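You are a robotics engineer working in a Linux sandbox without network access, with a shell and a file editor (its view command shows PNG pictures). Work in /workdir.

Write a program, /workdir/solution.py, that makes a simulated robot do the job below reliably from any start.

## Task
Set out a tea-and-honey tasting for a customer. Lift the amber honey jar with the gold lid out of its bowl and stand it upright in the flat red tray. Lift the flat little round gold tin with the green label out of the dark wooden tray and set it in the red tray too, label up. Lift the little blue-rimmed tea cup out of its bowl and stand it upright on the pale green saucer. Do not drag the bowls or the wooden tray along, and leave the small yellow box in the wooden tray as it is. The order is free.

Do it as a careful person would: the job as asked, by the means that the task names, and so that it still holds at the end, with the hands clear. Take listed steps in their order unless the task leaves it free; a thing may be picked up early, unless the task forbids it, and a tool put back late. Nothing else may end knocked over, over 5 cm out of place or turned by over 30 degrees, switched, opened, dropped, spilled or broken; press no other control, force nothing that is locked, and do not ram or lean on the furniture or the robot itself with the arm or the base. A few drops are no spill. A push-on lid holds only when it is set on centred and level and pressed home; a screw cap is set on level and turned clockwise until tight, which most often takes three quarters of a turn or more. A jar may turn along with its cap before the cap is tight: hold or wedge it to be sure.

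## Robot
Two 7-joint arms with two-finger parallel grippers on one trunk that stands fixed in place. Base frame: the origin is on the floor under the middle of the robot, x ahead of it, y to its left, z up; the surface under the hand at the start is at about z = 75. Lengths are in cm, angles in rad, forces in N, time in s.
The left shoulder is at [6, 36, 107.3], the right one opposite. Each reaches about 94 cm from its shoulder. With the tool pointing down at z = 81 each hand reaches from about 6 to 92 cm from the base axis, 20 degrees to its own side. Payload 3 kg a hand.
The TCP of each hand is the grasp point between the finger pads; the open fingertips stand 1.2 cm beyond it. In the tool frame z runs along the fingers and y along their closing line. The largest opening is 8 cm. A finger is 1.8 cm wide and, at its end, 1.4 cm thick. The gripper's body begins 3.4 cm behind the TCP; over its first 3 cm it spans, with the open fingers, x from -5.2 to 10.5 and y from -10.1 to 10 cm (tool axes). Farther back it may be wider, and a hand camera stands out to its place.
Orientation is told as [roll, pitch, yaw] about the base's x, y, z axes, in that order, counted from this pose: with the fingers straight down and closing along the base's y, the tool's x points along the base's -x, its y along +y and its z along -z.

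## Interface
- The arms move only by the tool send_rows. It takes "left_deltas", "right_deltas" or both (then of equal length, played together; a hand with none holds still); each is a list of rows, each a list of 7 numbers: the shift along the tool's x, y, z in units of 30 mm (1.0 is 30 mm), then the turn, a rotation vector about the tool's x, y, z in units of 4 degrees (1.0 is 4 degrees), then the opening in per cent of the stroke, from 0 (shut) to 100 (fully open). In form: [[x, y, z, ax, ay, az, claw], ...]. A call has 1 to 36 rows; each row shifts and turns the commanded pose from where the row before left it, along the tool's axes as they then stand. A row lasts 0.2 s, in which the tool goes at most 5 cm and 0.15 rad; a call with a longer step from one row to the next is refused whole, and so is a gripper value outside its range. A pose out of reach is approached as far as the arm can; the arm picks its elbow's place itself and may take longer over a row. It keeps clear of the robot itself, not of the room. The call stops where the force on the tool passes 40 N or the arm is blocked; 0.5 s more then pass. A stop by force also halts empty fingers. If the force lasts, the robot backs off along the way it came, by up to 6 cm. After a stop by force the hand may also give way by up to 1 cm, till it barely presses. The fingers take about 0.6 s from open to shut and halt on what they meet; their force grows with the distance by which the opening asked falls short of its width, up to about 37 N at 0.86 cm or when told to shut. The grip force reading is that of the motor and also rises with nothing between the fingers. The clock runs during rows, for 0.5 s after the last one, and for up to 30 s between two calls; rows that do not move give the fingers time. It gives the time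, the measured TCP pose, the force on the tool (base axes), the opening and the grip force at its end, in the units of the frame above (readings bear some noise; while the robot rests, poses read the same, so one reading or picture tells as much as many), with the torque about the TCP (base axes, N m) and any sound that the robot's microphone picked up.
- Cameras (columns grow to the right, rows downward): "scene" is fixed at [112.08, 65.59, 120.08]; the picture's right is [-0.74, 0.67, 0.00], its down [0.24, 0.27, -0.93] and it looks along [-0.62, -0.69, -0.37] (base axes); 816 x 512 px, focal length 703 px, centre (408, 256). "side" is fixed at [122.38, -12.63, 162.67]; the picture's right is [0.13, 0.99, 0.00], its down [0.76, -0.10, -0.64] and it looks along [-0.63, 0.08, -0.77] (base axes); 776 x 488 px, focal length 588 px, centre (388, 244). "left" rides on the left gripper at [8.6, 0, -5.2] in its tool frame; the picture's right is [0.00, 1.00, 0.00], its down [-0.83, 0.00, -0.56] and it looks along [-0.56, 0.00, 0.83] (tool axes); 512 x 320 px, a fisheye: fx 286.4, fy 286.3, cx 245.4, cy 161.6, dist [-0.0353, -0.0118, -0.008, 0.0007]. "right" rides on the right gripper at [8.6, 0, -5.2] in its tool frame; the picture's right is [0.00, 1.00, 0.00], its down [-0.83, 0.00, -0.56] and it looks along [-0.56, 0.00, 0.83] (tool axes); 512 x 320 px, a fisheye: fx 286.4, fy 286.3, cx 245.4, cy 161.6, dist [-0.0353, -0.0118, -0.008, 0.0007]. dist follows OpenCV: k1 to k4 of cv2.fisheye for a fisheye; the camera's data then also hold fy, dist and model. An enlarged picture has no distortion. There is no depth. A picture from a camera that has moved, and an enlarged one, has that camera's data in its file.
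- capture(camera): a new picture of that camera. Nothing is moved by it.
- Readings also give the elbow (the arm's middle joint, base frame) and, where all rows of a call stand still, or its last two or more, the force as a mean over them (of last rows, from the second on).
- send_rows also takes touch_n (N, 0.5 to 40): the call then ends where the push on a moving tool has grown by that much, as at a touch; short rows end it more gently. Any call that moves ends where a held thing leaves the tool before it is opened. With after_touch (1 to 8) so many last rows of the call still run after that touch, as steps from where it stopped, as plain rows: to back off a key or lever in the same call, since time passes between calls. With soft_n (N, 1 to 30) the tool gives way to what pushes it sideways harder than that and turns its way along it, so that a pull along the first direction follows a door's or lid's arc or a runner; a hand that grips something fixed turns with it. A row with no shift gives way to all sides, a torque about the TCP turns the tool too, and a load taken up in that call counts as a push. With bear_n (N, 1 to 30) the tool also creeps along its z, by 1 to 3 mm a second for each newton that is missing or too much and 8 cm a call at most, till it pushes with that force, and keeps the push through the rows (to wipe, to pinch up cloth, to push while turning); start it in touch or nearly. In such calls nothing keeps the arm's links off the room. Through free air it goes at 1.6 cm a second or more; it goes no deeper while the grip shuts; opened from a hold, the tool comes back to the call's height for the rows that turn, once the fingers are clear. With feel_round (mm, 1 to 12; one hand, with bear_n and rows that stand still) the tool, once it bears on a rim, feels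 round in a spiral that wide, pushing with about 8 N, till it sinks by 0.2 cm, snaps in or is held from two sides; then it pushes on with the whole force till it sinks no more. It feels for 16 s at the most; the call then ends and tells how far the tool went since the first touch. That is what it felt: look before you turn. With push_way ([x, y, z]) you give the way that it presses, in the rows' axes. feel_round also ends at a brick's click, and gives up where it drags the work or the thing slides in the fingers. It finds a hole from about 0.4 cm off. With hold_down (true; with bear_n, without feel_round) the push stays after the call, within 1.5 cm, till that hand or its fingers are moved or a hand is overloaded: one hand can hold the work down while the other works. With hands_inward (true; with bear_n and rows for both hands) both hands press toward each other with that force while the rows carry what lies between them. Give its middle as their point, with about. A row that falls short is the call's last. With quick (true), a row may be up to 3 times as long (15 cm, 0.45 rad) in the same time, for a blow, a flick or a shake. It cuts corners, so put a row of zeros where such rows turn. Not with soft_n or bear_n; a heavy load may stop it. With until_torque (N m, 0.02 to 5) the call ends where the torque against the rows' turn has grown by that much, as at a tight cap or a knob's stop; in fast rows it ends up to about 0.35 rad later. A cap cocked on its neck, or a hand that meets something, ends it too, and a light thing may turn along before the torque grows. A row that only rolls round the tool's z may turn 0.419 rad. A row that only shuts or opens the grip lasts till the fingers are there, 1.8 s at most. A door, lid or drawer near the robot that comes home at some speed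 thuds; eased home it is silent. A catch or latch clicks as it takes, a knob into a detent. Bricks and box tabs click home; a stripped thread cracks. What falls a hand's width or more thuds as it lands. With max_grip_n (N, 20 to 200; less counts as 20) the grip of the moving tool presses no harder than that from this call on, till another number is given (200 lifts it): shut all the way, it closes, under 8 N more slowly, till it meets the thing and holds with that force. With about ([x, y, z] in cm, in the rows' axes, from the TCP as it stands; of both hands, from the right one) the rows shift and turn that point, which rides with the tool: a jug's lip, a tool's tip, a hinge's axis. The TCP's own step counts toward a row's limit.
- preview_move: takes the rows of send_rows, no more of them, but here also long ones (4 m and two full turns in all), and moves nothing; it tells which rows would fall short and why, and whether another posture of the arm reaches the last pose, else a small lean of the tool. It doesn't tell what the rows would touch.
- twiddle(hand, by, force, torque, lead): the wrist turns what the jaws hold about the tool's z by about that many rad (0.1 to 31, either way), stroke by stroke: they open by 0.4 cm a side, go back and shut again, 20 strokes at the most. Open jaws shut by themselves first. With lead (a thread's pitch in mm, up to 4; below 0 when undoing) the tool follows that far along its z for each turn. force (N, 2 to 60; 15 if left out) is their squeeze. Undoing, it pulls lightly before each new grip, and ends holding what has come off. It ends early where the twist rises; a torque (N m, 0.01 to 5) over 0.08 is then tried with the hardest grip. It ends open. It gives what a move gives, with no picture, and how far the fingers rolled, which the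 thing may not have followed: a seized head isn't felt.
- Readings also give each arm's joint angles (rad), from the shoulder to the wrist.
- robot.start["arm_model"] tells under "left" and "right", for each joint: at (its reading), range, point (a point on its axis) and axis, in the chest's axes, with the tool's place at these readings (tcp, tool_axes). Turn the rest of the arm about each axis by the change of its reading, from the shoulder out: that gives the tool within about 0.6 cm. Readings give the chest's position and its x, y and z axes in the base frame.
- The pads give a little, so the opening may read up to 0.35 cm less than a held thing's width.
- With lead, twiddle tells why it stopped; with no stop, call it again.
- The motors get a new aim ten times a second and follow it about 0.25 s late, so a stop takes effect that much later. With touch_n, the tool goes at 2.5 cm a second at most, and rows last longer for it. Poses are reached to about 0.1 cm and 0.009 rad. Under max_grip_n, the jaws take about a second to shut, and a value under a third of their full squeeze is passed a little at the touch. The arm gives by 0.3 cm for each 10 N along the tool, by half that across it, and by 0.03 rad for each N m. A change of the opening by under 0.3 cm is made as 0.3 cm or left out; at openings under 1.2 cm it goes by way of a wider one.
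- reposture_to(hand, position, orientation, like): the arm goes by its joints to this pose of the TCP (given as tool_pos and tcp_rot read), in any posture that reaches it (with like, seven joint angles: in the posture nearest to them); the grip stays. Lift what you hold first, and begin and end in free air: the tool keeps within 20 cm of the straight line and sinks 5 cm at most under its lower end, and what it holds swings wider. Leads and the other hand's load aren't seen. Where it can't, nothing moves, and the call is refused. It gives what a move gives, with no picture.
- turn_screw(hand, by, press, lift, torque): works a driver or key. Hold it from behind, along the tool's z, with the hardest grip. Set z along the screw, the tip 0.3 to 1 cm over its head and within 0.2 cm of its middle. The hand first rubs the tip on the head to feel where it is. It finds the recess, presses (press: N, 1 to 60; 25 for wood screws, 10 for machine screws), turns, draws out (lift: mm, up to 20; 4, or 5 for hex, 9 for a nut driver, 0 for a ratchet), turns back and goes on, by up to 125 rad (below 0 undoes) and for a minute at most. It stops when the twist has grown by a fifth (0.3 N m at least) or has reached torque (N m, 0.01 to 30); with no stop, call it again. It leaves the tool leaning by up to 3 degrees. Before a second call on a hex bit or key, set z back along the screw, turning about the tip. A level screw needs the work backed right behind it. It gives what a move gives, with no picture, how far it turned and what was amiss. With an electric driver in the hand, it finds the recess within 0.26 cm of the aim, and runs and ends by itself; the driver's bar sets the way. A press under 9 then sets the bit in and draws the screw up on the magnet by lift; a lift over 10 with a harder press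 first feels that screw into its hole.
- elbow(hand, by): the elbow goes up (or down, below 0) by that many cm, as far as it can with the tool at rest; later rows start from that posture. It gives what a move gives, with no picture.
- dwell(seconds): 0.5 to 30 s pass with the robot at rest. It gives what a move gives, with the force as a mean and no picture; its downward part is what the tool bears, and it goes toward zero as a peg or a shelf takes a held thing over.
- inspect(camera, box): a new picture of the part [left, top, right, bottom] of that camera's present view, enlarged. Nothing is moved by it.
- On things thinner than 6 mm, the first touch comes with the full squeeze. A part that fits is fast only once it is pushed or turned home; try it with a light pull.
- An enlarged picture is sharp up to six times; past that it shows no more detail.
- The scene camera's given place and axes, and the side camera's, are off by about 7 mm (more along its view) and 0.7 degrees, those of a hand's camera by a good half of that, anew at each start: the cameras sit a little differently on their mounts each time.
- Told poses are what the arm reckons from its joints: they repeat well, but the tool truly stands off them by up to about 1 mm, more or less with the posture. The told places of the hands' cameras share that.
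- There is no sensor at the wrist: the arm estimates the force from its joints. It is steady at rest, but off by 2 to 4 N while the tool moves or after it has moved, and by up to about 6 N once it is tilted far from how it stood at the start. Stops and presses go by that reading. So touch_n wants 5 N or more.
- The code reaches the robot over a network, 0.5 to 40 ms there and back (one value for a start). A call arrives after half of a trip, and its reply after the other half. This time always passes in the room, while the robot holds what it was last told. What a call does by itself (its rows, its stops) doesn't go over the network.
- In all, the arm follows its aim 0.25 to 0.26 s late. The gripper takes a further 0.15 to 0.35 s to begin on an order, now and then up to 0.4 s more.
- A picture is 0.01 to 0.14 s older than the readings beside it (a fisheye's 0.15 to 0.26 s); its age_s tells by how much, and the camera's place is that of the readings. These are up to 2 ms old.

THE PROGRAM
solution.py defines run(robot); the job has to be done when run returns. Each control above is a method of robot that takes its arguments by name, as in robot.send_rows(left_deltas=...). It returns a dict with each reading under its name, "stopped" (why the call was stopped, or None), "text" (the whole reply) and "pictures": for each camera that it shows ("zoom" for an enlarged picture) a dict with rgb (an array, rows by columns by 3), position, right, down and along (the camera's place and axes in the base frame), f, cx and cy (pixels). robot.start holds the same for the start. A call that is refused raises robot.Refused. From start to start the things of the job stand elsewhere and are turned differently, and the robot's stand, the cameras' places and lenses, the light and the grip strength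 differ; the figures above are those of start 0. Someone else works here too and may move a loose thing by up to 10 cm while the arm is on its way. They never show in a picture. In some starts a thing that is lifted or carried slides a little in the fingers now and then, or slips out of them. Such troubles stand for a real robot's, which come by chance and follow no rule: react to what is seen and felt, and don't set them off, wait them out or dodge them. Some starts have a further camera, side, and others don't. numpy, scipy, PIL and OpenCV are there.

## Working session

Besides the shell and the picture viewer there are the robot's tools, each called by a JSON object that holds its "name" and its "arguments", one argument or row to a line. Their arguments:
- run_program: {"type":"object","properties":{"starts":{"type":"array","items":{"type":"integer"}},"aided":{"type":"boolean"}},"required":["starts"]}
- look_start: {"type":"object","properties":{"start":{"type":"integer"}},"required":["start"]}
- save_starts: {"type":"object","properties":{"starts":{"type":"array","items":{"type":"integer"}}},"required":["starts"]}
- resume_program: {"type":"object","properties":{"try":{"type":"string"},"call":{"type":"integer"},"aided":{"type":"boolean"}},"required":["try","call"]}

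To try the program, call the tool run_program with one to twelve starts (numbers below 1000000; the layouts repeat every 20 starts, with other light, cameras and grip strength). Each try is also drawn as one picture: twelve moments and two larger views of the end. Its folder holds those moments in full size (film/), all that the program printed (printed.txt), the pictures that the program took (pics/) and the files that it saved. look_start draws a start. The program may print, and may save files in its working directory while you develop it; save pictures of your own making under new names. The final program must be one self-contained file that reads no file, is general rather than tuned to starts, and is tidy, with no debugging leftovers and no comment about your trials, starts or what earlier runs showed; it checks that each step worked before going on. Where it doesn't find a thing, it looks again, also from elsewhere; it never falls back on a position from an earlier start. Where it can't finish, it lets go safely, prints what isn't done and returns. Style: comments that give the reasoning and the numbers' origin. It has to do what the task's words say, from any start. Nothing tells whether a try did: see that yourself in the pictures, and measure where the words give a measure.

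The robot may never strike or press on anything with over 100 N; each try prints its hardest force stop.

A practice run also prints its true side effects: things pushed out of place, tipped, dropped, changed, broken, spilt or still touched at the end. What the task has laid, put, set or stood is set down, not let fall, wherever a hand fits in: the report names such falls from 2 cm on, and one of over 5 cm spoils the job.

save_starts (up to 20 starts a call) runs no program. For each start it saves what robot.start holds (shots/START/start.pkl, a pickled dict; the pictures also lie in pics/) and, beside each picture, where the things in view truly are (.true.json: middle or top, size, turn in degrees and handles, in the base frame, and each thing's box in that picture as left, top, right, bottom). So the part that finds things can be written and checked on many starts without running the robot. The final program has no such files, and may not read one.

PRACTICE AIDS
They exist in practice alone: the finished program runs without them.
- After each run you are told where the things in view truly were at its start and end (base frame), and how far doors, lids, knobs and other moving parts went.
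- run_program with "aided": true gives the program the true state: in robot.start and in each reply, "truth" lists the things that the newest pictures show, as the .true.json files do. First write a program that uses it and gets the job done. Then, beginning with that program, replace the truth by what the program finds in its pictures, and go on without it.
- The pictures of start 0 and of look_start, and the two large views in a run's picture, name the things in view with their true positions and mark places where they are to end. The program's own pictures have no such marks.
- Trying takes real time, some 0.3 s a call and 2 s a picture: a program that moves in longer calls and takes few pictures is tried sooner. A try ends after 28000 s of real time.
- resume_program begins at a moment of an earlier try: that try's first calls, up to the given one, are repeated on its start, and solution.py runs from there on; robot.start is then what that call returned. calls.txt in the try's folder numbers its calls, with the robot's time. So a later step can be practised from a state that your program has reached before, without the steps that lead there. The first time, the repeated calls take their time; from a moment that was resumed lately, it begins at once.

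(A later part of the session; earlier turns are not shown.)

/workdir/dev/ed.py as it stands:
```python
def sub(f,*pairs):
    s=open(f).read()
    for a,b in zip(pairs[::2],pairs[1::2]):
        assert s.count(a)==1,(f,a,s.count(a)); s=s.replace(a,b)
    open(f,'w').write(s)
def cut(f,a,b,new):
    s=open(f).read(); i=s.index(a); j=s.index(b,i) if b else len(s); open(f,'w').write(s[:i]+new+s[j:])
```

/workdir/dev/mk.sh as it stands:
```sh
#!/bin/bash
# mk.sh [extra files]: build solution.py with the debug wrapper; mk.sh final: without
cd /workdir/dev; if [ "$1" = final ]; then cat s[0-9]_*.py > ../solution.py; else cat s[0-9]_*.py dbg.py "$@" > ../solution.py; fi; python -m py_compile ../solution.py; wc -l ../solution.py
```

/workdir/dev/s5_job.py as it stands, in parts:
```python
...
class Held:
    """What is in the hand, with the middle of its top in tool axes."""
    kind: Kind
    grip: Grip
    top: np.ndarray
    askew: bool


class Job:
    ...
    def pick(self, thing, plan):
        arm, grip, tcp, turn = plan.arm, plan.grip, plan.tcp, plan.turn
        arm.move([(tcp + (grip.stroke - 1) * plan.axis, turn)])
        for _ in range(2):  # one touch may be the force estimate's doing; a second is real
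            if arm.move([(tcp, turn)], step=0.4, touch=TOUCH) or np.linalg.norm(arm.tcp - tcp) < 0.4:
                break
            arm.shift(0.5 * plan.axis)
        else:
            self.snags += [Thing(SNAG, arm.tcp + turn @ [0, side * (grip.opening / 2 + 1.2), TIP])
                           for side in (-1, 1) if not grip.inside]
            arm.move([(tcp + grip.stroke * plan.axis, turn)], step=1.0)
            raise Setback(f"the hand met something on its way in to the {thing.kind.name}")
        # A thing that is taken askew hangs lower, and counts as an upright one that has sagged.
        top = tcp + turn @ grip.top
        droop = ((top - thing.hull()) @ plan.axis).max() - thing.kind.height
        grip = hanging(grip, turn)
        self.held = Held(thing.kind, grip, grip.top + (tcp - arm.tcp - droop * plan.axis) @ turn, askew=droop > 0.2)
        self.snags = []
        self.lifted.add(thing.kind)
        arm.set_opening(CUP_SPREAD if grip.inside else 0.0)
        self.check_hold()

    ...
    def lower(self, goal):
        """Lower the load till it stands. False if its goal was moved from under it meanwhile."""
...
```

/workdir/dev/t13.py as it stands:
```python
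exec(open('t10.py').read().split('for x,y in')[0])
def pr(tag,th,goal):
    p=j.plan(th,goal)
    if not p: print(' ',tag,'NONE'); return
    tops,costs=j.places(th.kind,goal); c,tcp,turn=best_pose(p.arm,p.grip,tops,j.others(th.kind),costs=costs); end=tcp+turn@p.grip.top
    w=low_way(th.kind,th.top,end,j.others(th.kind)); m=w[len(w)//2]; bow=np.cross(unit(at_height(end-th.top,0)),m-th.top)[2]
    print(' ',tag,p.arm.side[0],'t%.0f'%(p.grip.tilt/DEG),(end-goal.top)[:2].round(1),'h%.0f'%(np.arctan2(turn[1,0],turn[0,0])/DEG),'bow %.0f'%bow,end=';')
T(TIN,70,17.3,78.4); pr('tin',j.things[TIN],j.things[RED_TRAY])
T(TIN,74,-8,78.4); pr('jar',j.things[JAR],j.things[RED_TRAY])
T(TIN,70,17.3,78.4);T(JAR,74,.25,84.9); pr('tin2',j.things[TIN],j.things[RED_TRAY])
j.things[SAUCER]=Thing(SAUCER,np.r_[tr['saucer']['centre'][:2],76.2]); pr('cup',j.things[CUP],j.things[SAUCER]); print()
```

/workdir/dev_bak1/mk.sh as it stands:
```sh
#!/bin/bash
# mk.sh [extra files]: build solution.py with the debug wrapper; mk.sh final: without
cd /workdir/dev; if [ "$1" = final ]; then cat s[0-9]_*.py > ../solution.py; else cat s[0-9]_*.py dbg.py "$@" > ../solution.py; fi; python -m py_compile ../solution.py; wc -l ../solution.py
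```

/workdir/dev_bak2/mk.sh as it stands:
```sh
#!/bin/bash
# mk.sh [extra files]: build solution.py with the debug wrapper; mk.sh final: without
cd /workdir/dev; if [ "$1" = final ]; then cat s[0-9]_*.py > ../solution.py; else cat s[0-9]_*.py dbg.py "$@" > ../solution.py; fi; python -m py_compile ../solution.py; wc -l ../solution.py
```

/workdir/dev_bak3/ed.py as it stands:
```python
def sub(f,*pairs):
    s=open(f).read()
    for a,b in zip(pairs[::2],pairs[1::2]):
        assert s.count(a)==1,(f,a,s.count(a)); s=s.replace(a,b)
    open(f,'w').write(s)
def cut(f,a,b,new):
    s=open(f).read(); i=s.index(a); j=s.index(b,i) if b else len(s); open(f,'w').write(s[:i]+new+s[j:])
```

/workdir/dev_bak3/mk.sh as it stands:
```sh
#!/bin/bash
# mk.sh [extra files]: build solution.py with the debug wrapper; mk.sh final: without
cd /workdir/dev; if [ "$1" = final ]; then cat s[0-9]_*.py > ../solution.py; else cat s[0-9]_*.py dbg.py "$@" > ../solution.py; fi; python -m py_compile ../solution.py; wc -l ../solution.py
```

{"name": "resume_program", "arguments": {
  "try": "022_start12",
  "call": 83,
  "aided": true
}}

```text
start 12: the program ran to its end; ended at 305 s after 124 calls; force stops 0; side effects: none; picture: runs/035_start12/film.png
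truly, at the start (base frame, cm): honey jar middle [74.0, 34.4, 81.6], turned -90.0 degrees; void card tray bed top [74.0, -5.0, 75.4], turned -90.0 degrees; sample tea tin middle [70.0, 17.3, 76.9], turned -90.0 degrees; tea cup middle [71.0, -25.6, 77.8], turned -90.0 degrees; saucer middle [71.4, -60.3, 75.6], turned -74.0 degrees; tea sample box middle [77.3, 17.3, 77.6], turned -90.0 degrees; tea bowl middle [71.0, -25.6, 77.9], turned -90.0 degrees; tin tray middle [74.0, 17.3, 76.5], turned -90.0 degrees; tea bowl middle [74.0, 34.4, 77.9], turned -90.0 degrees; void card tray middle [74.0, -5.0, 75.6], turned -90.0 degrees
truly, at the end (base frame, cm): honey jar middle [72.0, 1.3, 80.1], turned -69.0 degrees; void card tray bed top [74.0, -5.0, 75.4], turned -90.0 degrees; sample tea tin middle [74.1, -8.0, 76.9], turned -111.0 degrees; tea cup middle [71.0, -25.6, 77.8], turned -90.0 degrees; saucer middle [71.4, -60.3, 75.6], turned -74.0 degrees; tea sample box middle [77.3, 17.3, 77.6], turned -90.0 degrees; void card tray middle [74.0, -5.0, 75.6], turned -90.0 degrees; tea carton middle [93.0, -11.0, 77.5], turned -97.0 degrees; tea bowl middle [71.0, -25.6, 77.9], turned -90.0 degrees; open gift box front flap middle [96.2, 12.0, 91.2], turned to 100.0 degrees (shut 0.0, open 170.0); tin tray middle [74.0, 17.3, 76.5], turned -90.0 degrees; tea carton middle [105.0, -11.0, 77.5], turned -94.0 degrees; open gift box middle [103.0, 12.0, 81.5], turned -90.0 degrees; open gift box rear flap middle [109.8, 12.0, 91.2], turned to 100.0 degrees (shut 0.0, open 170.0); bamboo tea scoop middle [100.0, -28.0, 76.0], turned -90.0 degrees; tea bowl middle [74.0, 34.4, 77.9], turned -90.0 degrees
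truly, parts that move: open gift box front flap turns from 0 (shut) to 170 (open) degrees: 100 at the start, 100 to 100 on the way, 100 at the end; open gift box rear flap turns from 0 (shut) to 170 (open) degrees: 100 at the start, 100 to 100 on the way, 100 at the end; air conditioner remote minus key slides from 0 (shut) to 2 (open) mm: -0 at the start, -0 to -0 on the way, -0 at the end; tea scale tare key slides from 0 (shut) to 2 (open) mm: -0 at the start, -0 to -0 on the way, -0 at the end
unwound left [74.19 -4.94 95.97]
```

```bash
cd /workdir/dev
for r in 034_start999019 035_start12; do grep -A70 -m1 "^plan" ../runs/$r/log.txt | grep "T jar\|T red\|^plan\|carry\|sag\|reach\|release" | cut -c1-150; echo; done
```

```text
plan  <honey jar [66.01  5.15 81.42] lean 74@-81 yaw 0> -> [left G(-45 d1.15 o8.0 a0.0) [65.83  6.24 81.09] R(h101 t29) ax74 red tray] (0.1s)
carry  [68.14 -4.21 83.18] R(h-33 t11)
      T jar [65.8, 8.1, 85.2] tilt 16 z [79.4, 91.0] yaw -112.0
sag pic17 <honey jar [65.77  6.67 89.93] lean 18@-84 yaw 0> -> 0.50 (0.0s)
      T jar [67.3, 0.9, 84.8] tilt 4 z [79.7, 89.8] yaw -170.0
sag pic18 <honey jar [67.27  1.01 89.26] lean 0@-35 yaw 0> -> -0.10 (0.0s)
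      T jar [68.9, -4.7, 83.1] tilt 4 z [78.0, 88.1] yaw 116.0
sag pic19 <honey jar [69.01 -4.8  87.52] lean 0@-70 yaw 0> -> -0.05 (0.0s)
      T jar [68.9, -4.7, 80.3] tilt 4 z [75.3, 85.4] yaw 116.0
sag pic20 <honey jar [69.   -4.79 84.8 ] lean 0@-137 yaw 0> -> -0.10 (0.0s)
release 
      T jar [68.5, -4.8, 80.1] tilt 0 z [75.4, 84.9] yaw 116.0

plan  <honey jar [60.81 36.21 78.66] lean 91@118 yaw 0> -> [left G(-45 d1.15 o8.0 a0.0) [61.36 35.2  78.67] R(h-79 t49) ax91 red tray] (0.1s)
carry  [72.85  1.11 82.83] R(h-28 t28)
      T jar [62.8, 34.3, 82.4] tilt 19 z [76.3, 88.6] yaw -98.0
sag pic29 <honey jar [60.92 34.46 86.98] lean 26@162 yaw 0> -> None (0.0s)
      T jar [59.7, 24.6, 81.5] tilt 17 z [75.5, 87.5] yaw 177.0
sag pic30 <honey jar [59.22 24.34 86.34] lean 0@-91 yaw 0> -> None (0.0s)
      T jar [62.9, 14.4, 84.5] tilt 17 z [78.5, 90.5] yaw 88.0
sag pic31 <honey jar [62.59 14.84 89.34] lean 0@-153 yaw 0> -> None (0.0s)
      T jar [66.7, 5.4, 84.4] tilt 17 z [78.4, 90.4] yaw 3.0
sag pic32 <honey jar [67.16  5.78 89.32] lean 0@68 yaw 0> -> None (0.0s)
      T jar [73.5, 0.9, 82.6] tilt 16 z [76.7, 88.6] yaw -67.0
sag pic33 <honey jar [73.96  0.7  87.53] lean 0@91 yaw 0> -> None (0.0s)
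carry  [73.23  0.43 82.83] R(h-28 t28)
sag pic34 <honey jar [73.96  0.68 87.54] lean 0@85 yaw 0> -> None (0.0s)
      T jar [73.8, 0.1, 82.6] tilt 16 z [76.6, 88.6] yaw -67.0
sag pic35 <honey jar [74.25 -0.15 87.5 ] lean 0@-109 yaw 0> -> None (0.0s)
      T jar [73.9, 0.1, 80.8] tilt 15 z [74.9, 86.7] yaw -67.0
sag pic36 <honey jar [74.28 -0.14 85.71] lean 0@-97 yaw 0> -> None (0.0s)
sag pic37 <honey jar [74.28 -0.13 85.7 ] lean 0@-109 yaw 0> -> None (0.0s)
release 
      T jar [72.0, 1.3, 80.1] tilt 0 z [75.4, 84.9] yaw -69.0
```

```bash
cd /workdir/dev; python - <<'E'
from ed import *
sub('s5_job.py',"@ turn, askew=droop > 0.2)","@ turn,\n                         askew=droop > 0.2 or thing.fallen)",
"    askew: bool\n","    askew: bool  # then it is gripped anew once it stands, and set down squarely\n")
E
./mk.sh final; cp ../solution.py final_036.py; awk 'length>120 {print FNR": "length}' ../solution.py; grep -c -i "open(\|truth\|pickle\|_log" ../solution.py; timeout 200 python t13.py 3 | tail -4 | cut -c1-160
```

```text
1357 ../solution.py
0
3 [5. 5. 0.]
  tin l t25 [ 0. -3.] h-28 bow -3;  jar l t5 [0.  5.2] h-23 bow -6;  tin2 l t25 [-2.2 -3. ] h21 bow -6;
Traceback (most recent call last):
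  File "/workdir/dev/t13.py", line 11, in <module>
    j.things[SAUCER]=Thing(SAUCER,np.r_[tr['saucer']['centre'][:2],76.2]); pr('cup',j.things[CUP],j.things[SAUCER]); print()
                                                                           ~~^^^^^^^^^^^^^^^^^^^^^^^^^^^^^^^^^^^^^^
  File "/workdir/dev/t13.py", line 3, in pr
    p=j.plan(th,goal)
  File "<string>", line 1108, in plan
  File "<string>", line 962, in use
  File "<string>", line 703, in park
  File "<string>", line 639, in travel
  File "<string>", line 620, in move
AttributeError: 'R' object has no attribute 'send_rows'
```

{"name": "run_program", "arguments": {
  "starts": [31400,27181,16182,57723,14144,66265,30106,60227,29988,13809]
}}

```text
start 31400: the program ran to its end; ended at 261 s after 189 calls; force stops 0; side effects: none; picture: runs/036_start31400/film.png
truly, at the start (base frame, cm): honey jar middle [74.0, 34.4, 81.6], turned -90.0 degrees; void card tray bed top [74.0, -5.0, 75.4], turned -90.0 degrees; sample tea tin middle [70.0, 17.3, 76.9], turned -90.0 degrees; tea cup middle [71.0, -25.6, 77.8], turned -90.0 degrees; saucer middle [65.1, -46.7, 75.6], turned 57.0 degrees; tea sample box middle [77.3, 17.3, 77.6], turned -90.0 degrees; tea bowl middle [74.0, 34.4, 77.9], turned -90.0 degrees; tea bowl middle [71.0, -25.6, 77.9], turned -90.0 degrees; tin tray middle [74.0, 17.3, 76.5], turned -90.0 degrees; open gift box front flap middle [96.2, 12.0, 91.2], turned to 100.0 degrees (shut 0.0, open 170.0); void card tray middle [74.0, -5.0, 75.6], turned -90.0 degrees; tea box sleeve middle [92.0, 35.0, 75.1], turned -92.0 degrees
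truly, at the end (base frame, cm): honey jar middle [74.0, 0.4, 80.1], turned -124.0 degrees; void card tray bed top [74.0, -5.0, 75.4], turned -90.0 degrees; sample tea tin middle [74.0, -7.9, 76.9], turned -127.0 degrees; tea cup middle [65.2, -46.7, 78.3], turned -106.0 degrees; saucer middle [65.1, -46.7, 75.6], turned 57.0 degrees; tea sample box middle [77.3, 17.3, 77.6], turned -90.0 degrees; tea bowl middle [74.0, 34.3, 77.9], turned -90.0 degrees; tea bowl middle [71.0, -25.6, 77.9], turned -90.0 degrees
truly, parts that move: open gift box front flap turns from 0 (shut) to 170 (open) degrees: 100 at the start, 100 to 100 on the way, 100 at the end; open gift box rear flap turns from 0 (shut) to 170 (open) degrees: 100 at the start, 100 to 100 on the way, 100 at the end; air conditioner remote minus key slides from 0 (shut) to 2 (open) mm: -0 at the start, -0 to -0 on the way, -0 at the end; tea scale tare key slides from 0 (shut) to 2 (open) mm: -0 at the start, -0 to -0 on the way, -0 at the end; air conditioner remote plus key slides from 0 (shut) to 2 (open) mm: -0 at the start, -0 to -0 on the way, -0 at the end; air conditioner remote power key slides from 0 (shut) to 2 (open) mm: -0 at the start, -0 to -0 on the way, -0 at the end
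Looking again, as the tea tin is not in the fingers.

start 27181: the program ran to its end; ended at 224 s after 153 calls; force stops 0; side effects: none; picture: runs/036_start27181/film.png
truly, at the start (base frame, cm): honey jar middle [74.0, 39.3, 81.6], turned -90.0 degrees; void card tray bed top [74.0, 0.0, 75.4], turned -90.0 degrees; sample tea tin middle [70.0, 22.3, 76.9], turned -90.0 degrees; tea cup middle [71.0, -20.7, 77.8], turned -90.0 degrees; saucer middle [70.6, -54.7, 75.6], turned -80.0 degrees; tea sample box middle [77.3, 22.3, 77.6], turned -90.0 degrees; tea bowl middle [71.0, -20.7, 77.9], turned -90.0 degrees; void card tray middle [74.0, 0.0, 75.6], turned -90.0 degrees
truly, at the end (base frame, cm): honey jar middle [74.2, 5.3, 80.1], turned -121.0 degrees; void card tray bed top [74.0, 0.0, 75.4], turned -90.0 degrees; sample tea tin middle [74.3, -3.1, 76.9], turned -112.0 degrees; tea cup middle [70.8, -54.7, 78.3], turned -118.0 degrees; saucer middle [70.6, -54.7, 75.6], turned -80.0 degrees; tea sample box middle [77.3, 22.3, 77.6], turned -90.0 degrees; tea bowl middle [74.0, 39.3, 77.9], turned -90.0 degrees
truly, parts that move: open gift box front flap turns from 0 (shut) to 170 (open) degrees: 100 at the start, 100 to 100 on the way, 100 at the end; open gift box rear flap turns from 0 (shut) to 170 (open) degrees: 100 at the start, 100 to 100 on the way, 100 at the end; air conditioner remote minus key slides from 0 (shut) to 2 (open) mm: -0 at the start, -0 to -0 on the way, -0 at the end; tea scale tare key slides from 0 (shut) to 2 (open) mm: -0 at the start, -0 to -0 on the way, -0 at the end; air conditioner remote plus key slides from 0 (shut) to 2 (open) mm: -0 at the start, -0 to -0 on the way, -0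 at the end; air conditioner remote power key slides from 0 (shut) to 2 (open) mm: -0 at the start, -0 to -0 on the way, -0 at the end

start 16182: the program ran to its end; ended at 226 s after 152 calls; force stops 0; side effects: none; picture: runs/036_start16182/film.png
truly, at the start (base frame, cm): honey jar middle [79.0, 39.3, 81.6], turned -90.0 degrees; void card tray bed top [79.0, 0.0, 75.4], turned -90.0 degrees; sample tea tin middle [75.0, 22.3, 76.9], turned -90.0 degrees; tea cup middle [76.0, -20.7, 77.8], turned -90.0 degrees; saucer middle [85.6, -53.8, 75.6], turned -169.0 degrees; tea sample box middle [82.3, 22.3, 77.6], turned -90.0 degrees; tin tray middle [79.0, 22.3, 76.5], turned -90.0 degrees; tea bowl middle [79.0, 39.3, 77.9], turned -90.0 degrees; void card tray middle [79.0, 0.0, 75.6], turned -90.0 degrees; open gift box front flap middle [101.2, 17.0, 91.2], turned to 100.0 degrees (shut 0.0, open 170.0); tea bowl middle [76.0, -20.7, 77.9], turned -90.0 degrees; tea box sleeve middle [97.0, 40.0, 75.1], turned -92.0 degrees
truly, at the end (base frame, cm): honey jar middle [79.1, 5.0, 80.1], turned -119.0 degrees; void card tray bed top [79.0, 0.0, 75.4], turned -90.0 degrees; sample tea tin middle [79.0, -3.0, 76.9], turned -111.0 degrees; tea cup middle [85.7, -53.8, 78.3], turned -112.0 degrees; saucer middle [85.6, -53.8, 75.6], turned -169.0 degrees; tea sample box middle [82.3, 22.3, 77.6], turned -90.0 degrees; tea bowl middle [79.0, 39.2, 77.9], turned -90.0 degrees
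truly, parts that move: open gift box front flap turns from 0 (shut) to 170 (open) degrees: 100 at the start, 100 to 100 on the way, 100 at the end; air conditioner remote minus key slides from 0 (shut) to 2 (open) mm: -0 at the start, -0 to -0 on the way, -0 at the end; tea scale tare key slides from 0 (shut) to 2 (open) mm: -0 at the start, -0 to -0 on the way, -0 at the end; open gift box rear flap turns from 0 (shut) to 170 (open) degrees: 100 at the start, 100 to 100 on the way, 100 at the end; air conditioner remote plus key slides from 0 (shut) to 2 (open) mm: -0 at the start, -0 to -0 on the way, -0 at the end; air conditioner remote power key slides from 0 (shut) to 2 (open) mm: -0 at the start, -0 to -0 on the way, -0 at the end

start 57723: the program ran to its end; ended at 263 s after 181 calls; force stops 0; side effects: none; picture: runs/036_start57723/film.png
truly, at the start (base frame, cm): honey jar middle [79.0, 39.3, 81.6], turned -90.0 degrees; void card tray bed top [79.0, 0.0, 75.4], turned -90.0 degrees; sample tea tin middle [75.0, 22.3, 76.9], turned -90.0 degrees; tea cup middle [76.0, -20.7, 77.8], turned -90.0 degrees; saucer middle [87.9, -37.4, 75.6], turned -3.0 degrees; tea sample box middle [82.3, 22.3, 77.6], turned -90.0 degrees; tea bowl middle [76.0, -20.7, 77.9], turned -90.0 degrees; tin tray middle [79.0, 22.3, 76.5], turned -90.0 degrees; tea bowl middle [79.0, 39.3, 77.9], turned -90.0 degrees; void card tray middle [79.0, 0.0, 75.6], turned -90.0 degrees
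truly, at the end (base frame, cm): honey jar middle [79.2, 5.4, 80.1], turned -120.0 degrees; void card tray bed top [79.0, 0.0, 75.4], turned -90.0 degrees; sample tea tin middle [79.0, -2.9, 76.9], turned -111.0 degrees; tea cup middle [90.7, -28.4, 78.3], turned -105.0 degrees; saucer middle [90.5, -28.6, 75.6], turned -2.0 degrees; tea sample box middle [82.3, 22.3, 77.6], turned -90.0 degrees; tea bowl middle [79.0, 39.4, 77.9], turned -90.0 degrees
truly, parts that move: open gift box front flap turns from 0 (shut) to 170 (open) degrees: 100 at the start, 100 to 100 on the way, 100 at the end; air conditioner remote minus key slides from 0 (shut) to 2 (open) mm: -0 at the start, -0 to -0 on the way, -0 at the end; tea scale tare key slides from 0 (shut) to 2 (open) mm: -0 at the start, -0 to -0 on the way, -0 at the end; open gift box rear flap turns from 0 (shut) to 170 (open) degrees: 100 at the start, 100 to 100 on the way, 100 at the end; air conditioner remote plus key slides from 0 (shut) to 2 (open) mm: -0 at the start, -0 to -0 on the way, -0 at the end; air conditioner remote power key slides from 0 (shut) to 2 (open) mm: -0 at the start, -0 to -0 on the way, -0 at the end
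Looking again, as there is no place for the tea cup within reach.

start 14144: the program ran to its end; ended at 220 s after 152 calls; force stops 0; side effects: none; picture: runs/036_start14144/film.png
truly, at the start (base frame, cm): honey jar middle [74.0, 29.3, 81.6], turned -90.0 degrees; void card tray bed top [74.0, -10.0, 75.4], turned -90.0 degrees; sample tea tin middle [70.0, 12.3, 76.9], turned -90.0 degrees; tea cup middle [71.0, -30.7, 77.8], turned -90.0 degrees; saucer middle [69.4, -67.7, 75.6], turned -7.0 degrees; tea sample box middle [77.3, 12.3, 77.6], turned -90.0 degrees; tin tray middle [74.0, 12.3, 76.5], turned -90.0 degrees; open gift box front flap middle [96.2, 7.0, 91.2], turned to 100.0 degrees (shut 0.0, open 170.0); tea bowl middle [74.0, 29.3, 77.9], turned -90.0 degrees; tea bowl middle [71.0, -30.7, 77.9], turned -90.0 degrees; void card tray middle [74.0, -10.0, 75.6], turned -90.0 degrees; tea box sleeve middle [92.0, 30.0, 75.1], turned -92.0 degrees
truly, at the end (base frame, cm): honey jar middle [74.3, -4.8, 80.1], turned -119.0 degrees; void card tray bed top [74.0, -10.0, 75.4], turned -90.0 degrees; sample tea tin middle [74.1, -13.1, 76.9], turned -110.0 degrees; tea cup middle [69.4, -67.8, 78.3], turned -118.0 degrees; saucer middle [69.4, -67.7, 75.6], turned -7.0 degrees; tea sample box middle [77.3, 12.3, 77.6], turned -90.0 degrees; tea bowl middle [71.0, -30.7, 77.9], turned -90.0 degrees; tea bowl middle [74.0, 29.3, 77.9], turned -90.0 degrees
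truly, parts that move: open gift box front flap turns from 0 (shut) to 170 (open) degrees: 100 at the start, 100 to 100 on the way, 100 at the end; open gift box rear flap turns from 0 (shut) to 170 (open) degrees: 100 at the start, 100 to 100 on the way, 100 at the end; tea scale tare key slides from 0 (shut) to 2 (open) mm: -0 at the start, -0 to -0 on the way, -0 at the end; air conditioner remote minus key slides from 0 (shut) to 2 (open) mm: -0 at the start, -0 to -0 on the way, -0 at the end; air conditioner remote plus key slides from 0 (shut) to 2 (open) mm: -0 at the start, -0 to -0 on the way, -0 at the end; air conditioner remote power key slides from 0 (shut) to 2 (open) mm: -0 at the start, -0 to -0 on the way, -0 at the end

start 66265: the program ran to its end; ended at 215 s after 152 calls; force stops 0; side effects: none; picture: runs/036_start66265/film.png
truly, at the start (base frame, cm): honey jar middle [74.0, 34.4, 81.6], turned -90.0 degrees; void card tray bed top [74.0, -5.0, 75.4], turned -90.0 degrees; sample tea tin middle [70.0, 17.3, 76.9], turned -90.0 degrees; tea cup middle [71.0, -25.6, 77.8], turned -90.0 degrees; saucer middle [66.9, -58.4, 75.6], turned -119.0 degrees; tea sample box middle [77.3, 17.3, 77.6], turned -90.0 degrees; tea bowl middle [71.0, -25.6, 77.9], turned -90.0 degrees; tin tray middle [74.0, 17.3, 76.5], turned -90.0 degrees; tea bowl middle [74.0, 34.4, 77.9], turned -90.0 degrees; void card tray middle [74.0, -5.0, 75.6], turned -90.0 degrees; open gift box front flap middle [96.2, 12.0, 91.2], turned to 100.0 degrees (shut 0.0, open 170.0); weighing bowl middle [95.0, -41.0, 77.6], turned -90.0 degrees; tea carton middle [93.0, -11.0, 77.5], turned -97.0 degrees
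truly, at the end (base frame, cm): honey jar middle [74.1, 0.3, 80.1], turned -127.0 degrees; void card tray bed top [74.0, -5.0, 75.4], turned -90.0 degrees; sample tea tin middle [74.2, -8.0, 76.9], turned -111.0 degrees; tea cup middle [67.0, -58.5, 78.3], turned -116.0 degrees; saucer middle [66.9, -58.4, 75.6], turned -119.0 degrees; tea sample box middle [77.3, 17.4, 77.6], turned -90.0 degrees; tea bowl middle [74.0, 34.3, 77.9], turned -90.0 degrees; tea bowl middle [71.0, -25.6, 77.9], turned -90.0 degrees
truly, parts that move: open gift box front flap turns from 0 (shut) to 170 (open) degrees: 100 at the start, 100 to 100 on the way, 100 at the end; open gift box rear flap turns from 0 (shut) to 170 (open) degrees: 100 at the start, 100 to 100 on the way, 100 at the end; air conditioner remote minus key slides from 0 (shut) to 2 (open) mm: -0 at the start, -0 to -0 on the way, -0 at the end; tea scale tare key slides from 0 (shut) to 2 (open) mm: -0 at the start, -0 to -0 on the way, -0 at the end; air conditioner remote plus key slides from 0 (shut) to 2 (open) mm: -0 at the start, -0 to -0 on the way, -0 at the end; air conditioner remote power key slides from 0 (shut) to 2 (open) mm: -0 at the start, -0 to -0 on the way, -0 at the end

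start 30106: the program ran to its end; ended at 224 s after 155 calls; force stops 0; side effects: none; picture: runs/036_start30106/film.png
truly, at the start (base frame, cm): honey jar middle [74.0, 39.4, 81.6], turned -90.0 degrees; void card tray bed top [74.0, 0.0, 75.4], turned -90.0 degrees; sample tea tin middle [70.0, 22.3, 76.9], turned -90.0 degrees; tea cup middle [71.0, -20.6, 77.8], turned -90.0 degrees; saucer middle [66.9, -42.8, 75.6], turned 170.0 degrees; tea sample box middle [77.3, 22.3, 77.6], turned -90.0 degrees; tea bowl middle [71.0, -20.6, 77.9], turned -90.0 degrees; tin tray middle [74.0, 22.3, 76.5], turned -90.0 degrees; tea bowl middle [74.0, 39.4, 77.9], turned -90.0 degrees; open gift box front flap middle [96.2, 17.0, 91.2], turned to 100.0 degrees (shut 0.0, open 170.0); void card tray middle [74.0, 0.0, 75.6], turned -90.0 degrees
truly, at the end (base frame, cm): honey jar middle [74.2, 5.2, 80.1], turned -123.0 degrees; void card tray bed top [74.0, 0.0, 75.4], turned -90.0 degrees; sample tea tin middle [74.0, -3.1, 76.9], turned -108.0 degrees; tea cup middle [67.2, -49.1, 78.3], turned -114.0 degrees; saucer middle [67.3, -49.3, 75.6], turned 157.0 degrees; tea sample box middle [77.3, 22.4, 77.6], turned -90.0 degrees; tea bowl middle [74.0, 39.4, 77.9], turned -90.0 degrees
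truly, parts that move: open gift box front flap turns from 0 (shut) to 170 (open) degrees: 100 at the start, 100 to 100 on the way, 100 at the end; open gift box rear flap turns from 0 (shut) to 170 (open) degrees: 100 at the start, 100 to 100 on the way, 100 at the end; air conditioner remote minus key slides from 0 (shut) to 2 (open) mm: -0 at the start, -0 to -0 on the way, -0 at the end; air conditioner remote plus key slides from 0 (shut) to 2 (open) mm: -0 at the start, -0 to -0 on the way, -0 at the end; tea scale tare key slides from 0 (shut) to 2 (open) mm: -0 at the start, -0 to -0 on the way, -0 at the end; air conditioner remote power key slides from 0 (shut) to 2 (open) mm: -0 at the start, -0 to -0 on the way, -0 at the end

start 60227: the program ran to its end; ended at 221 s after 152 calls; force stops 0; side effects: none; picture: runs/036_start60227/film.png
truly, at the start (base frame, cm): honey jar middle [79.0, 39.3, 81.6], turned -90.0 degrees; void card tray bed top [79.0, 0.0, 75.4], turned -90.0 degrees; sample tea tin middle [75.0, 22.3, 76.9], turned -90.0 degrees; tea cup middle [76.0, -20.7, 77.8], turned -90.0 degrees; saucer middle [82.4, -57.4, 75.6], turned 129.0 degrees; tea sample box middle [82.3, 22.3, 77.6], turned -90.0 degrees; tea bowl middle [76.0, -20.7, 77.9], turned -90.0 degrees; tin tray middle [79.0, 22.3, 76.5], turned -90.0 degrees; tea bowl middle [79.0, 39.3, 77.9], turned -90.0 degrees; void card tray middle [79.0, 0.0, 75.6], turned -90.0 degrees; open gift box front flap middle [101.2, 17.0, 91.2], turned to 100.0 degrees (shut 0.0, open 170.0)
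truly, at the end (base frame, cm): honey jar middle [79.1, 5.4, 80.1], turned -122.0 degrees; void card tray bed top [79.0, 0.0, 75.4], turned -90.0 degrees; sample tea tin middle [79.3, -2.9, 76.9], turned -110.0 degrees; tea cup middle [82.4, -57.3, 78.3], turned -116.0 degrees; saucer middle [82.4, -57.4, 75.6], turned 129.0 degrees; tea sample box middle [82.3, 22.3, 77.6], turned -90.0 degrees; tea bowl middle [79.0, 39.4, 77.9], turned -90.0 degrees
truly, parts that move: open gift box front flap turns from 0 (shut) to 170 (open) degrees: 100 at the start, 100 to 100 on the way, 100 at the end; air conditioner remote minus key slides from 0 (shut) to 2 (open) mm: -0 at the start, -0 to -0 on the way, -0 at the end; tea scale tare key slides from 0 (shut) to 2 (open) mm: -0 at the start, -0 to -0 on the way, -0 at the end; open gift box rear flap turns from 0 (shut) to 170 (open) degrees: 100 at the start, 100 to 100 on the way, 100 at the end; air conditioner remote plus key slides from 0 (shut) to 2 (open) mm: -0 at the start, -0 to -0 on the way, -0 at the end; air conditioner remote power key slides from 0 (shut) to 2 (open) mm: -0 at the start, -0 to -0 on the way, -0 at the end

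start 29988: the program ran to its end; ended at 1587 s after 1137 calls; force stops 0; side effects: bowl black tipped; farm honey tipped; farm honey on the floor; bowl black was pushed out of place; farm honey was dropped, not set down; picture: runs/036_start29988/film.png
truly, at the start (base frame, cm): honey jar middle [74.0, 29.4, 81.6], turned -90.0 degrees; void card tray bed top [74.0, -10.0, 75.4], turned -90.0 degrees; sample tea tin middle [70.0, 12.3, 76.9], turned -90.0 degrees; tea cup middle [71.0, -30.6, 77.8], turned -90.0 degrees; saucer middle [73.5, -52.7, 75.6], turned 99.0 degrees; tea sample box middle [77.3, 12.3, 77.6], turned -90.0 degrees; tea bowl middle [71.0, -30.6, 77.9], turned -90.0 degrees; tin tray middle [74.0, 12.3, 76.5], turned -90.0 degrees; tea bowl middle [74.0, 29.4, 77.9], turned -90.0 degrees; open gift box front flap middle [96.2, 7.0, 91.2], turned to 100.0 degrees (shut 0.0, open 170.0); void card tray middle [74.0, -10.0, 75.6], turned -90.0 degrees
truly, at the end (base frame, cm): honey jar middle [79.0, 22.2, 3.6], turned 54.0 degrees; void card tray bed top [74.0, -10.0, 75.4], turned -90.0 degrees; sample tea tin middle [73.9, -13.0, 76.9], turned -109.0 degrees; tea cup middle [73.4, -52.7, 78.3], turned -105.0 degrees; saucer middle [73.5, -52.7, 75.6], turned 99.0 degrees; tea sample box middle [77.6, 11.0, 77.6], turned -82.0 degrees; tea bowl middle [71.0, -30.6, 77.9], turned -90.0 degrees; tea bowl middle [75.5, 33.3, 78.7], turned -74.0 degrees
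truly, parts that move: open gift box front flap turns from 0 (shut) to 170 (open) degrees: 100 at the start, 100 to 100 on the way, 100 at the end; open gift box rear flap turns from 0 (shut) to 170 (open) degrees: 100 at the start, 100 to 100 on the way, 100 at the end; tea scale tare key slides from 0 (shut) to 2 (open) mm: -0 at the start, -0 to -0 on the way, -0 at the end; date coder power dial turns from 0 (shut) to 70 (open) degrees: 0 at the start, 0 to 0 on the way, 0 at the end; air conditioner remote minus key slides from 0 (shut) to 2 (open) mm: -0 at the start, -0 to -0 on the way, -0 at the end; air conditioner remote plus key slides from 0 (shut) to 2 (open) mm: -0 at the start, -0 to -0 on the way, -0 at the end; air conditioner remote power key slides from 0 (shut) to 2 (open) mm: -0 at the start, -0 to -0 on the way, -0 at the end
Looking again, as the honey jar is not in the fingers.
Leaving the honey jar for now, as the honey jar was not found.
Leaving the honey jar for now, as the honey jar was not found.
Leaving the honey jar for now, as the honey jar was not found.
Not done: the honey jar does not stand on the red tray.

start 13809: the program ran to its end; ended at 263 s after 180 calls; force stops 0; side effects: none; picture: runs/036_start13809/film.png
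truly, at the start (base frame, cm): honey jar middle [74.0, 34.3, 81.6], turned -90.0 degrees; void card tray bed top [74.0, -5.0, 75.4], turned -90.0 degrees; sample tea tin middle [70.0, 17.3, 76.9], turned -90.0 degrees; tea cup middle [71.0, -25.7, 77.8], turned -90.0 degrees; saucer middle [76.5, -51.4, 75.6], turned -101.0 degrees; tea sample box middle [77.3, 17.3, 77.6], turned -90.0 degrees; tea bowl middle [71.0, -25.7, 77.9], turned -90.0 degrees; void card tray middle [74.0, -5.0, 75.6], turned -90.0 degrees
truly, at the end (base frame, cm): honey jar middle [74.2, 0.4, 80.1], turned -120.0 degrees; void card tray bed top [74.0, -5.0, 75.4], turned -90.0 degrees; sample tea tin middle [74.1, -9.4, 76.9], turned -106.0 degrees; tea cup middle [76.5, -51.3, 78.3], turned -108.0 degrees; saucer middle [76.5, -51.4, 75.6], turned -101.0 degrees; tea sample box middle [77.3, 17.3, 77.6], turned -90.0 degrees; tea bowl middle [74.0, 34.4, 77.9], turned -90.0 degrees; tea bowl middle [71.0, -25.7, 77.9], turned -90.0 degrees
truly, parts that move: open gift box front flap turns from 0 (shut) to 170 (open) degrees: 100 at the start, 100 to 100 on the way, 100 at the end; open gift box rear flap turns from 0 (shut) to 170 (open) degrees: 100 at the start, 100 to 100 on the way, 100 at the end; air conditioner remote minus key slides from 0 (shut) to 2 (open) mm: -0 at the start, -0 to -0 on the way, -0 at the end; tea scale tare key slides from 0 (shut) to 2 (open) mm: -0 at the start, -0 to -0 on the way, -0 at the end; air conditioner remote plus key slides from 0 (shut) to 2 (open) mm: -0 at the start, -0 to -0 on the way, -0 at the end; air conditioner remote power key slides from 0 (shut) to 2 (open) mm: -0 at the start, -0 to -0 on the way, -0 at the end
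Looking again, as the tea tin is not in the fingers.
```

```bash
cd /workdir; cmp solution.py dev/final_036.py && echo same; ls runs | tail -15; ls runs/036_start29988 runs/036_start29988/pics | head -100; cat runs/036_start29988/printed.txt; cat runs/036_start29988/calls.txt | head -90
```

```text
same
031_start12
032_start999019
033_start12
034_start999019
035_start12
036_start13809
036_start14144
036_start16182
036_start27181
036_start29988
036_start30106
036_start31400
036_start57723
036_start60227
036_start66265
runs/036_start29988:
calls.txt
film
film.png
pics
printed.txt
solution.py

runs/036_start29988/pics:
000_left.json
000_left.png
000_right.json
000_right.png
000_scene.json
000_scene.png
000_side.json
000_side.png
004_zoom.json
004_zoom.png
006_left.json
006_left.png
007_left.json
007_left.png
014_zoom.json
014_zoom.png
016_right.json
016_right.png
017_right.json
017_right.png
021_zoom.json
021_zoom.png
027_zoom.json
027_zoom.png
031_left.json
031_left.png
034_zoom.json
034_zoom.png
038_left.json
038_left.png
041_zoom.json
041_zoom.png
048_left.json
048_left.png
050_left.json
050_left.png
052_left.json
052_left.png
055_left.json
055_left.png
057_left.json
057_left.png
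065_left.json
065_left.png
068_zoom.json
068_zoom.png
072_left.json
072_left.png
075_zoom.json
075_zoom.png
080_zoom.json
080_zoom.png
083_left.json
083_left.png
088_zoom.json
088_zoom.png
094_left.json
094_left.png
1000_zoom.json
1000_zoom.png
1003_zoom.json
1003_zoom.png
1006_zoom.json
1006_zoom.png
1009_zoom.json
1009_zoom.png
100_left.json
100_left.png
1012_zoom.json
1012_zoom.png
1015_zoom.json
1015_zoom.png
1018_zoom.json
1018_zoom.png
1023_left.json
1023_left.png
1026_zoom.json
1026_zoom.png
1029_zoom.json
1029_zoom.png
1032_zoom.json
1032_zoom.png
1035_zoom.json
1035_zoom.png
1040_right.json
1040_right.png
1043_zoom.json
1043_zoom.png
1047_zoom.json
1047_zoom.png
104_zoom.json
Looking again, as the honey jar is not in the fingers.
Leaving the honey jar for now, as the honey jar was not found.
Leaving the honey jar for now, as the honey jar was not found.
Leaving the honey jar for now, as the honey jar was not found.
Not done: the honey jar does not stand on the red tray.
1 7.2 s send_rows
2 8.3 s send_rows
3 8.4 s inspect
4 9.6 s send_rows
5 9.6 s capture
6 9.6 s capture
7 12.4 s send_rows
8 13.5 s send_rows
9 20.0 s send_rows
10 21.2 s send_rows
11 21.2 s inspect
12 22.4 s send_rows
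13 22.4 s capture
14 22.4 s capture
15 24.1 s send_rows
16 25.2 s send_rows
17 25.2 s inspect
18 30.3 s send_rows
19 31.4 s send_rows
20 33.7 s send_rows
21 34.9 s send_rows
22 34.9 s inspect
23 40.6 s send_rows
24 41.7 s send_rows
25 41.7 s capture
26 44.2 s send_rows
27 45.3 s send_rows
28 45.4 s inspect
29 48.3 s send_rows
30 49.4 s send_rows
31 49.4 s capture
32 50.4 s preview_move
33 52.7 s send_rows
34 52.7 s inspect
35 53.6 s send_rows
36 56.0 s send_rows
37 58.1 s send_rows
38 59.3 s send_rows
39 59.3 s capture
40 61.5 s send_rows
41 61.5 s capture
42 63.8 s send_rows
43 63.8 s capture
44 66.0 s send_rows
45 66.0 s capture
46 70.6 s send_rows
47 70.6 s capture
48 73.0 s send_rows
49 74.5 s send_rows
50 76.0 s send_rows
51 77.2 s send_rows
52 78.3 s send_rows
53 78.3 s capture
54 79.6 s send_rows
55 80.7 s send_rows
56 80.7 s inspect
57 83.3 s send_rows
58 84.5 s send_rows
59 84.5 s capture
60 87.2 s send_rows
61 88.3 s send_rows
62 88.3 s inspect
63 93.1 s send_rows
64 94.2 s send_rows
65 94.3 s inspect
66 97.9 s send_rows
67 99.0 s send_rows
68 99.1 s capture
69 99.5 s preview_move
70 101.2 s send_rows
71 102.8 s send_rows
72 102.8 s inspect
73 103.6 s send_rows
74 106.8 s send_rows
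75 108.9 s send_rows
76 110.2 s send_rows
77 110.2 s capture
78 112.4 s send_rows
79 113.3 s send_rows
80 115.5 s send_rows
81 116.6 s send_rows
82 116.6 s capture
83 119.0 s send_rows
84 120.1 s send_rows
85 120.1 s inspect
86 124.7 s send_rows
87 125.8 s send_rows
88 125.9 s inspect
89 127.2 s send_rows
90 128.3 s send_rows
```

```bash
cd /workdir; cat dev/sheet.py; cat dev/ends.py; cat dev/mk.sh
```

```text
import glob,sys
from PIL import Image,ImageDraw
run,a,b=sys.argv[1],int(sys.argv[2]),int(sys.argv[3])
p=sorted(glob.glob(f'/workdir/runs/{run}/pics/*.png'),key=lambda f:int(f.split('/')[-1].split('_')[0]))[a:b]
C=6;W,H=256,160
sheet=Image.new('RGB',(C*W,H*((len(p)+C-1)//C)))
for i,f in enumerate(p):
    im=Image.open(f).convert('RGB'); im.thumbnail((W,H)); ImageDraw.Draw(im).text((3,3),f.split('/')[-1],fill='blue')
    sheet.paste(im,(i%C*W,i//C*H))
sheet.save(f'/workdir/dev/v_{run}.png')
import sys,glob
from PIL import Image,ImageDraw
runs=sorted(glob.glob(f'/workdir/runs/{sys.argv[1]}_*'))
W,H=307,192
sheet=Image.new('RGB',(4*W,H*((len(runs)+1)//2)))
for i,r in enumerate(runs):
    p=sorted(glob.glob(r+'/pics/*.png'))
    wide=[x for x in p if 'zoom' not in x]
    for j,f in enumerate(wide[-2:]):
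        im=Image.open(f).convert('RGB').resize((W,H)); ImageDraw.Draw(im).text((3,3),r[-8:],fill='yellow')
        sheet.paste(im,((i%2*2+j)*W,i//2*H))
sheet.save('/workdir/dev/v_ends_%s.png'%sys.argv[1])
#!/bin/bash
# mk.sh [extra files]: build solution.py with the debug wrapper; mk.sh final: without
cd /workdir/dev; if [ "$1" = final ]; then cat s[0-9]_*.py > ../solution.py; else cat s[0-9]_*.py dbg.py "$@" > ../solution.py; fi; python -m py_compile ../solution.py; wc -l ../solution.py
```

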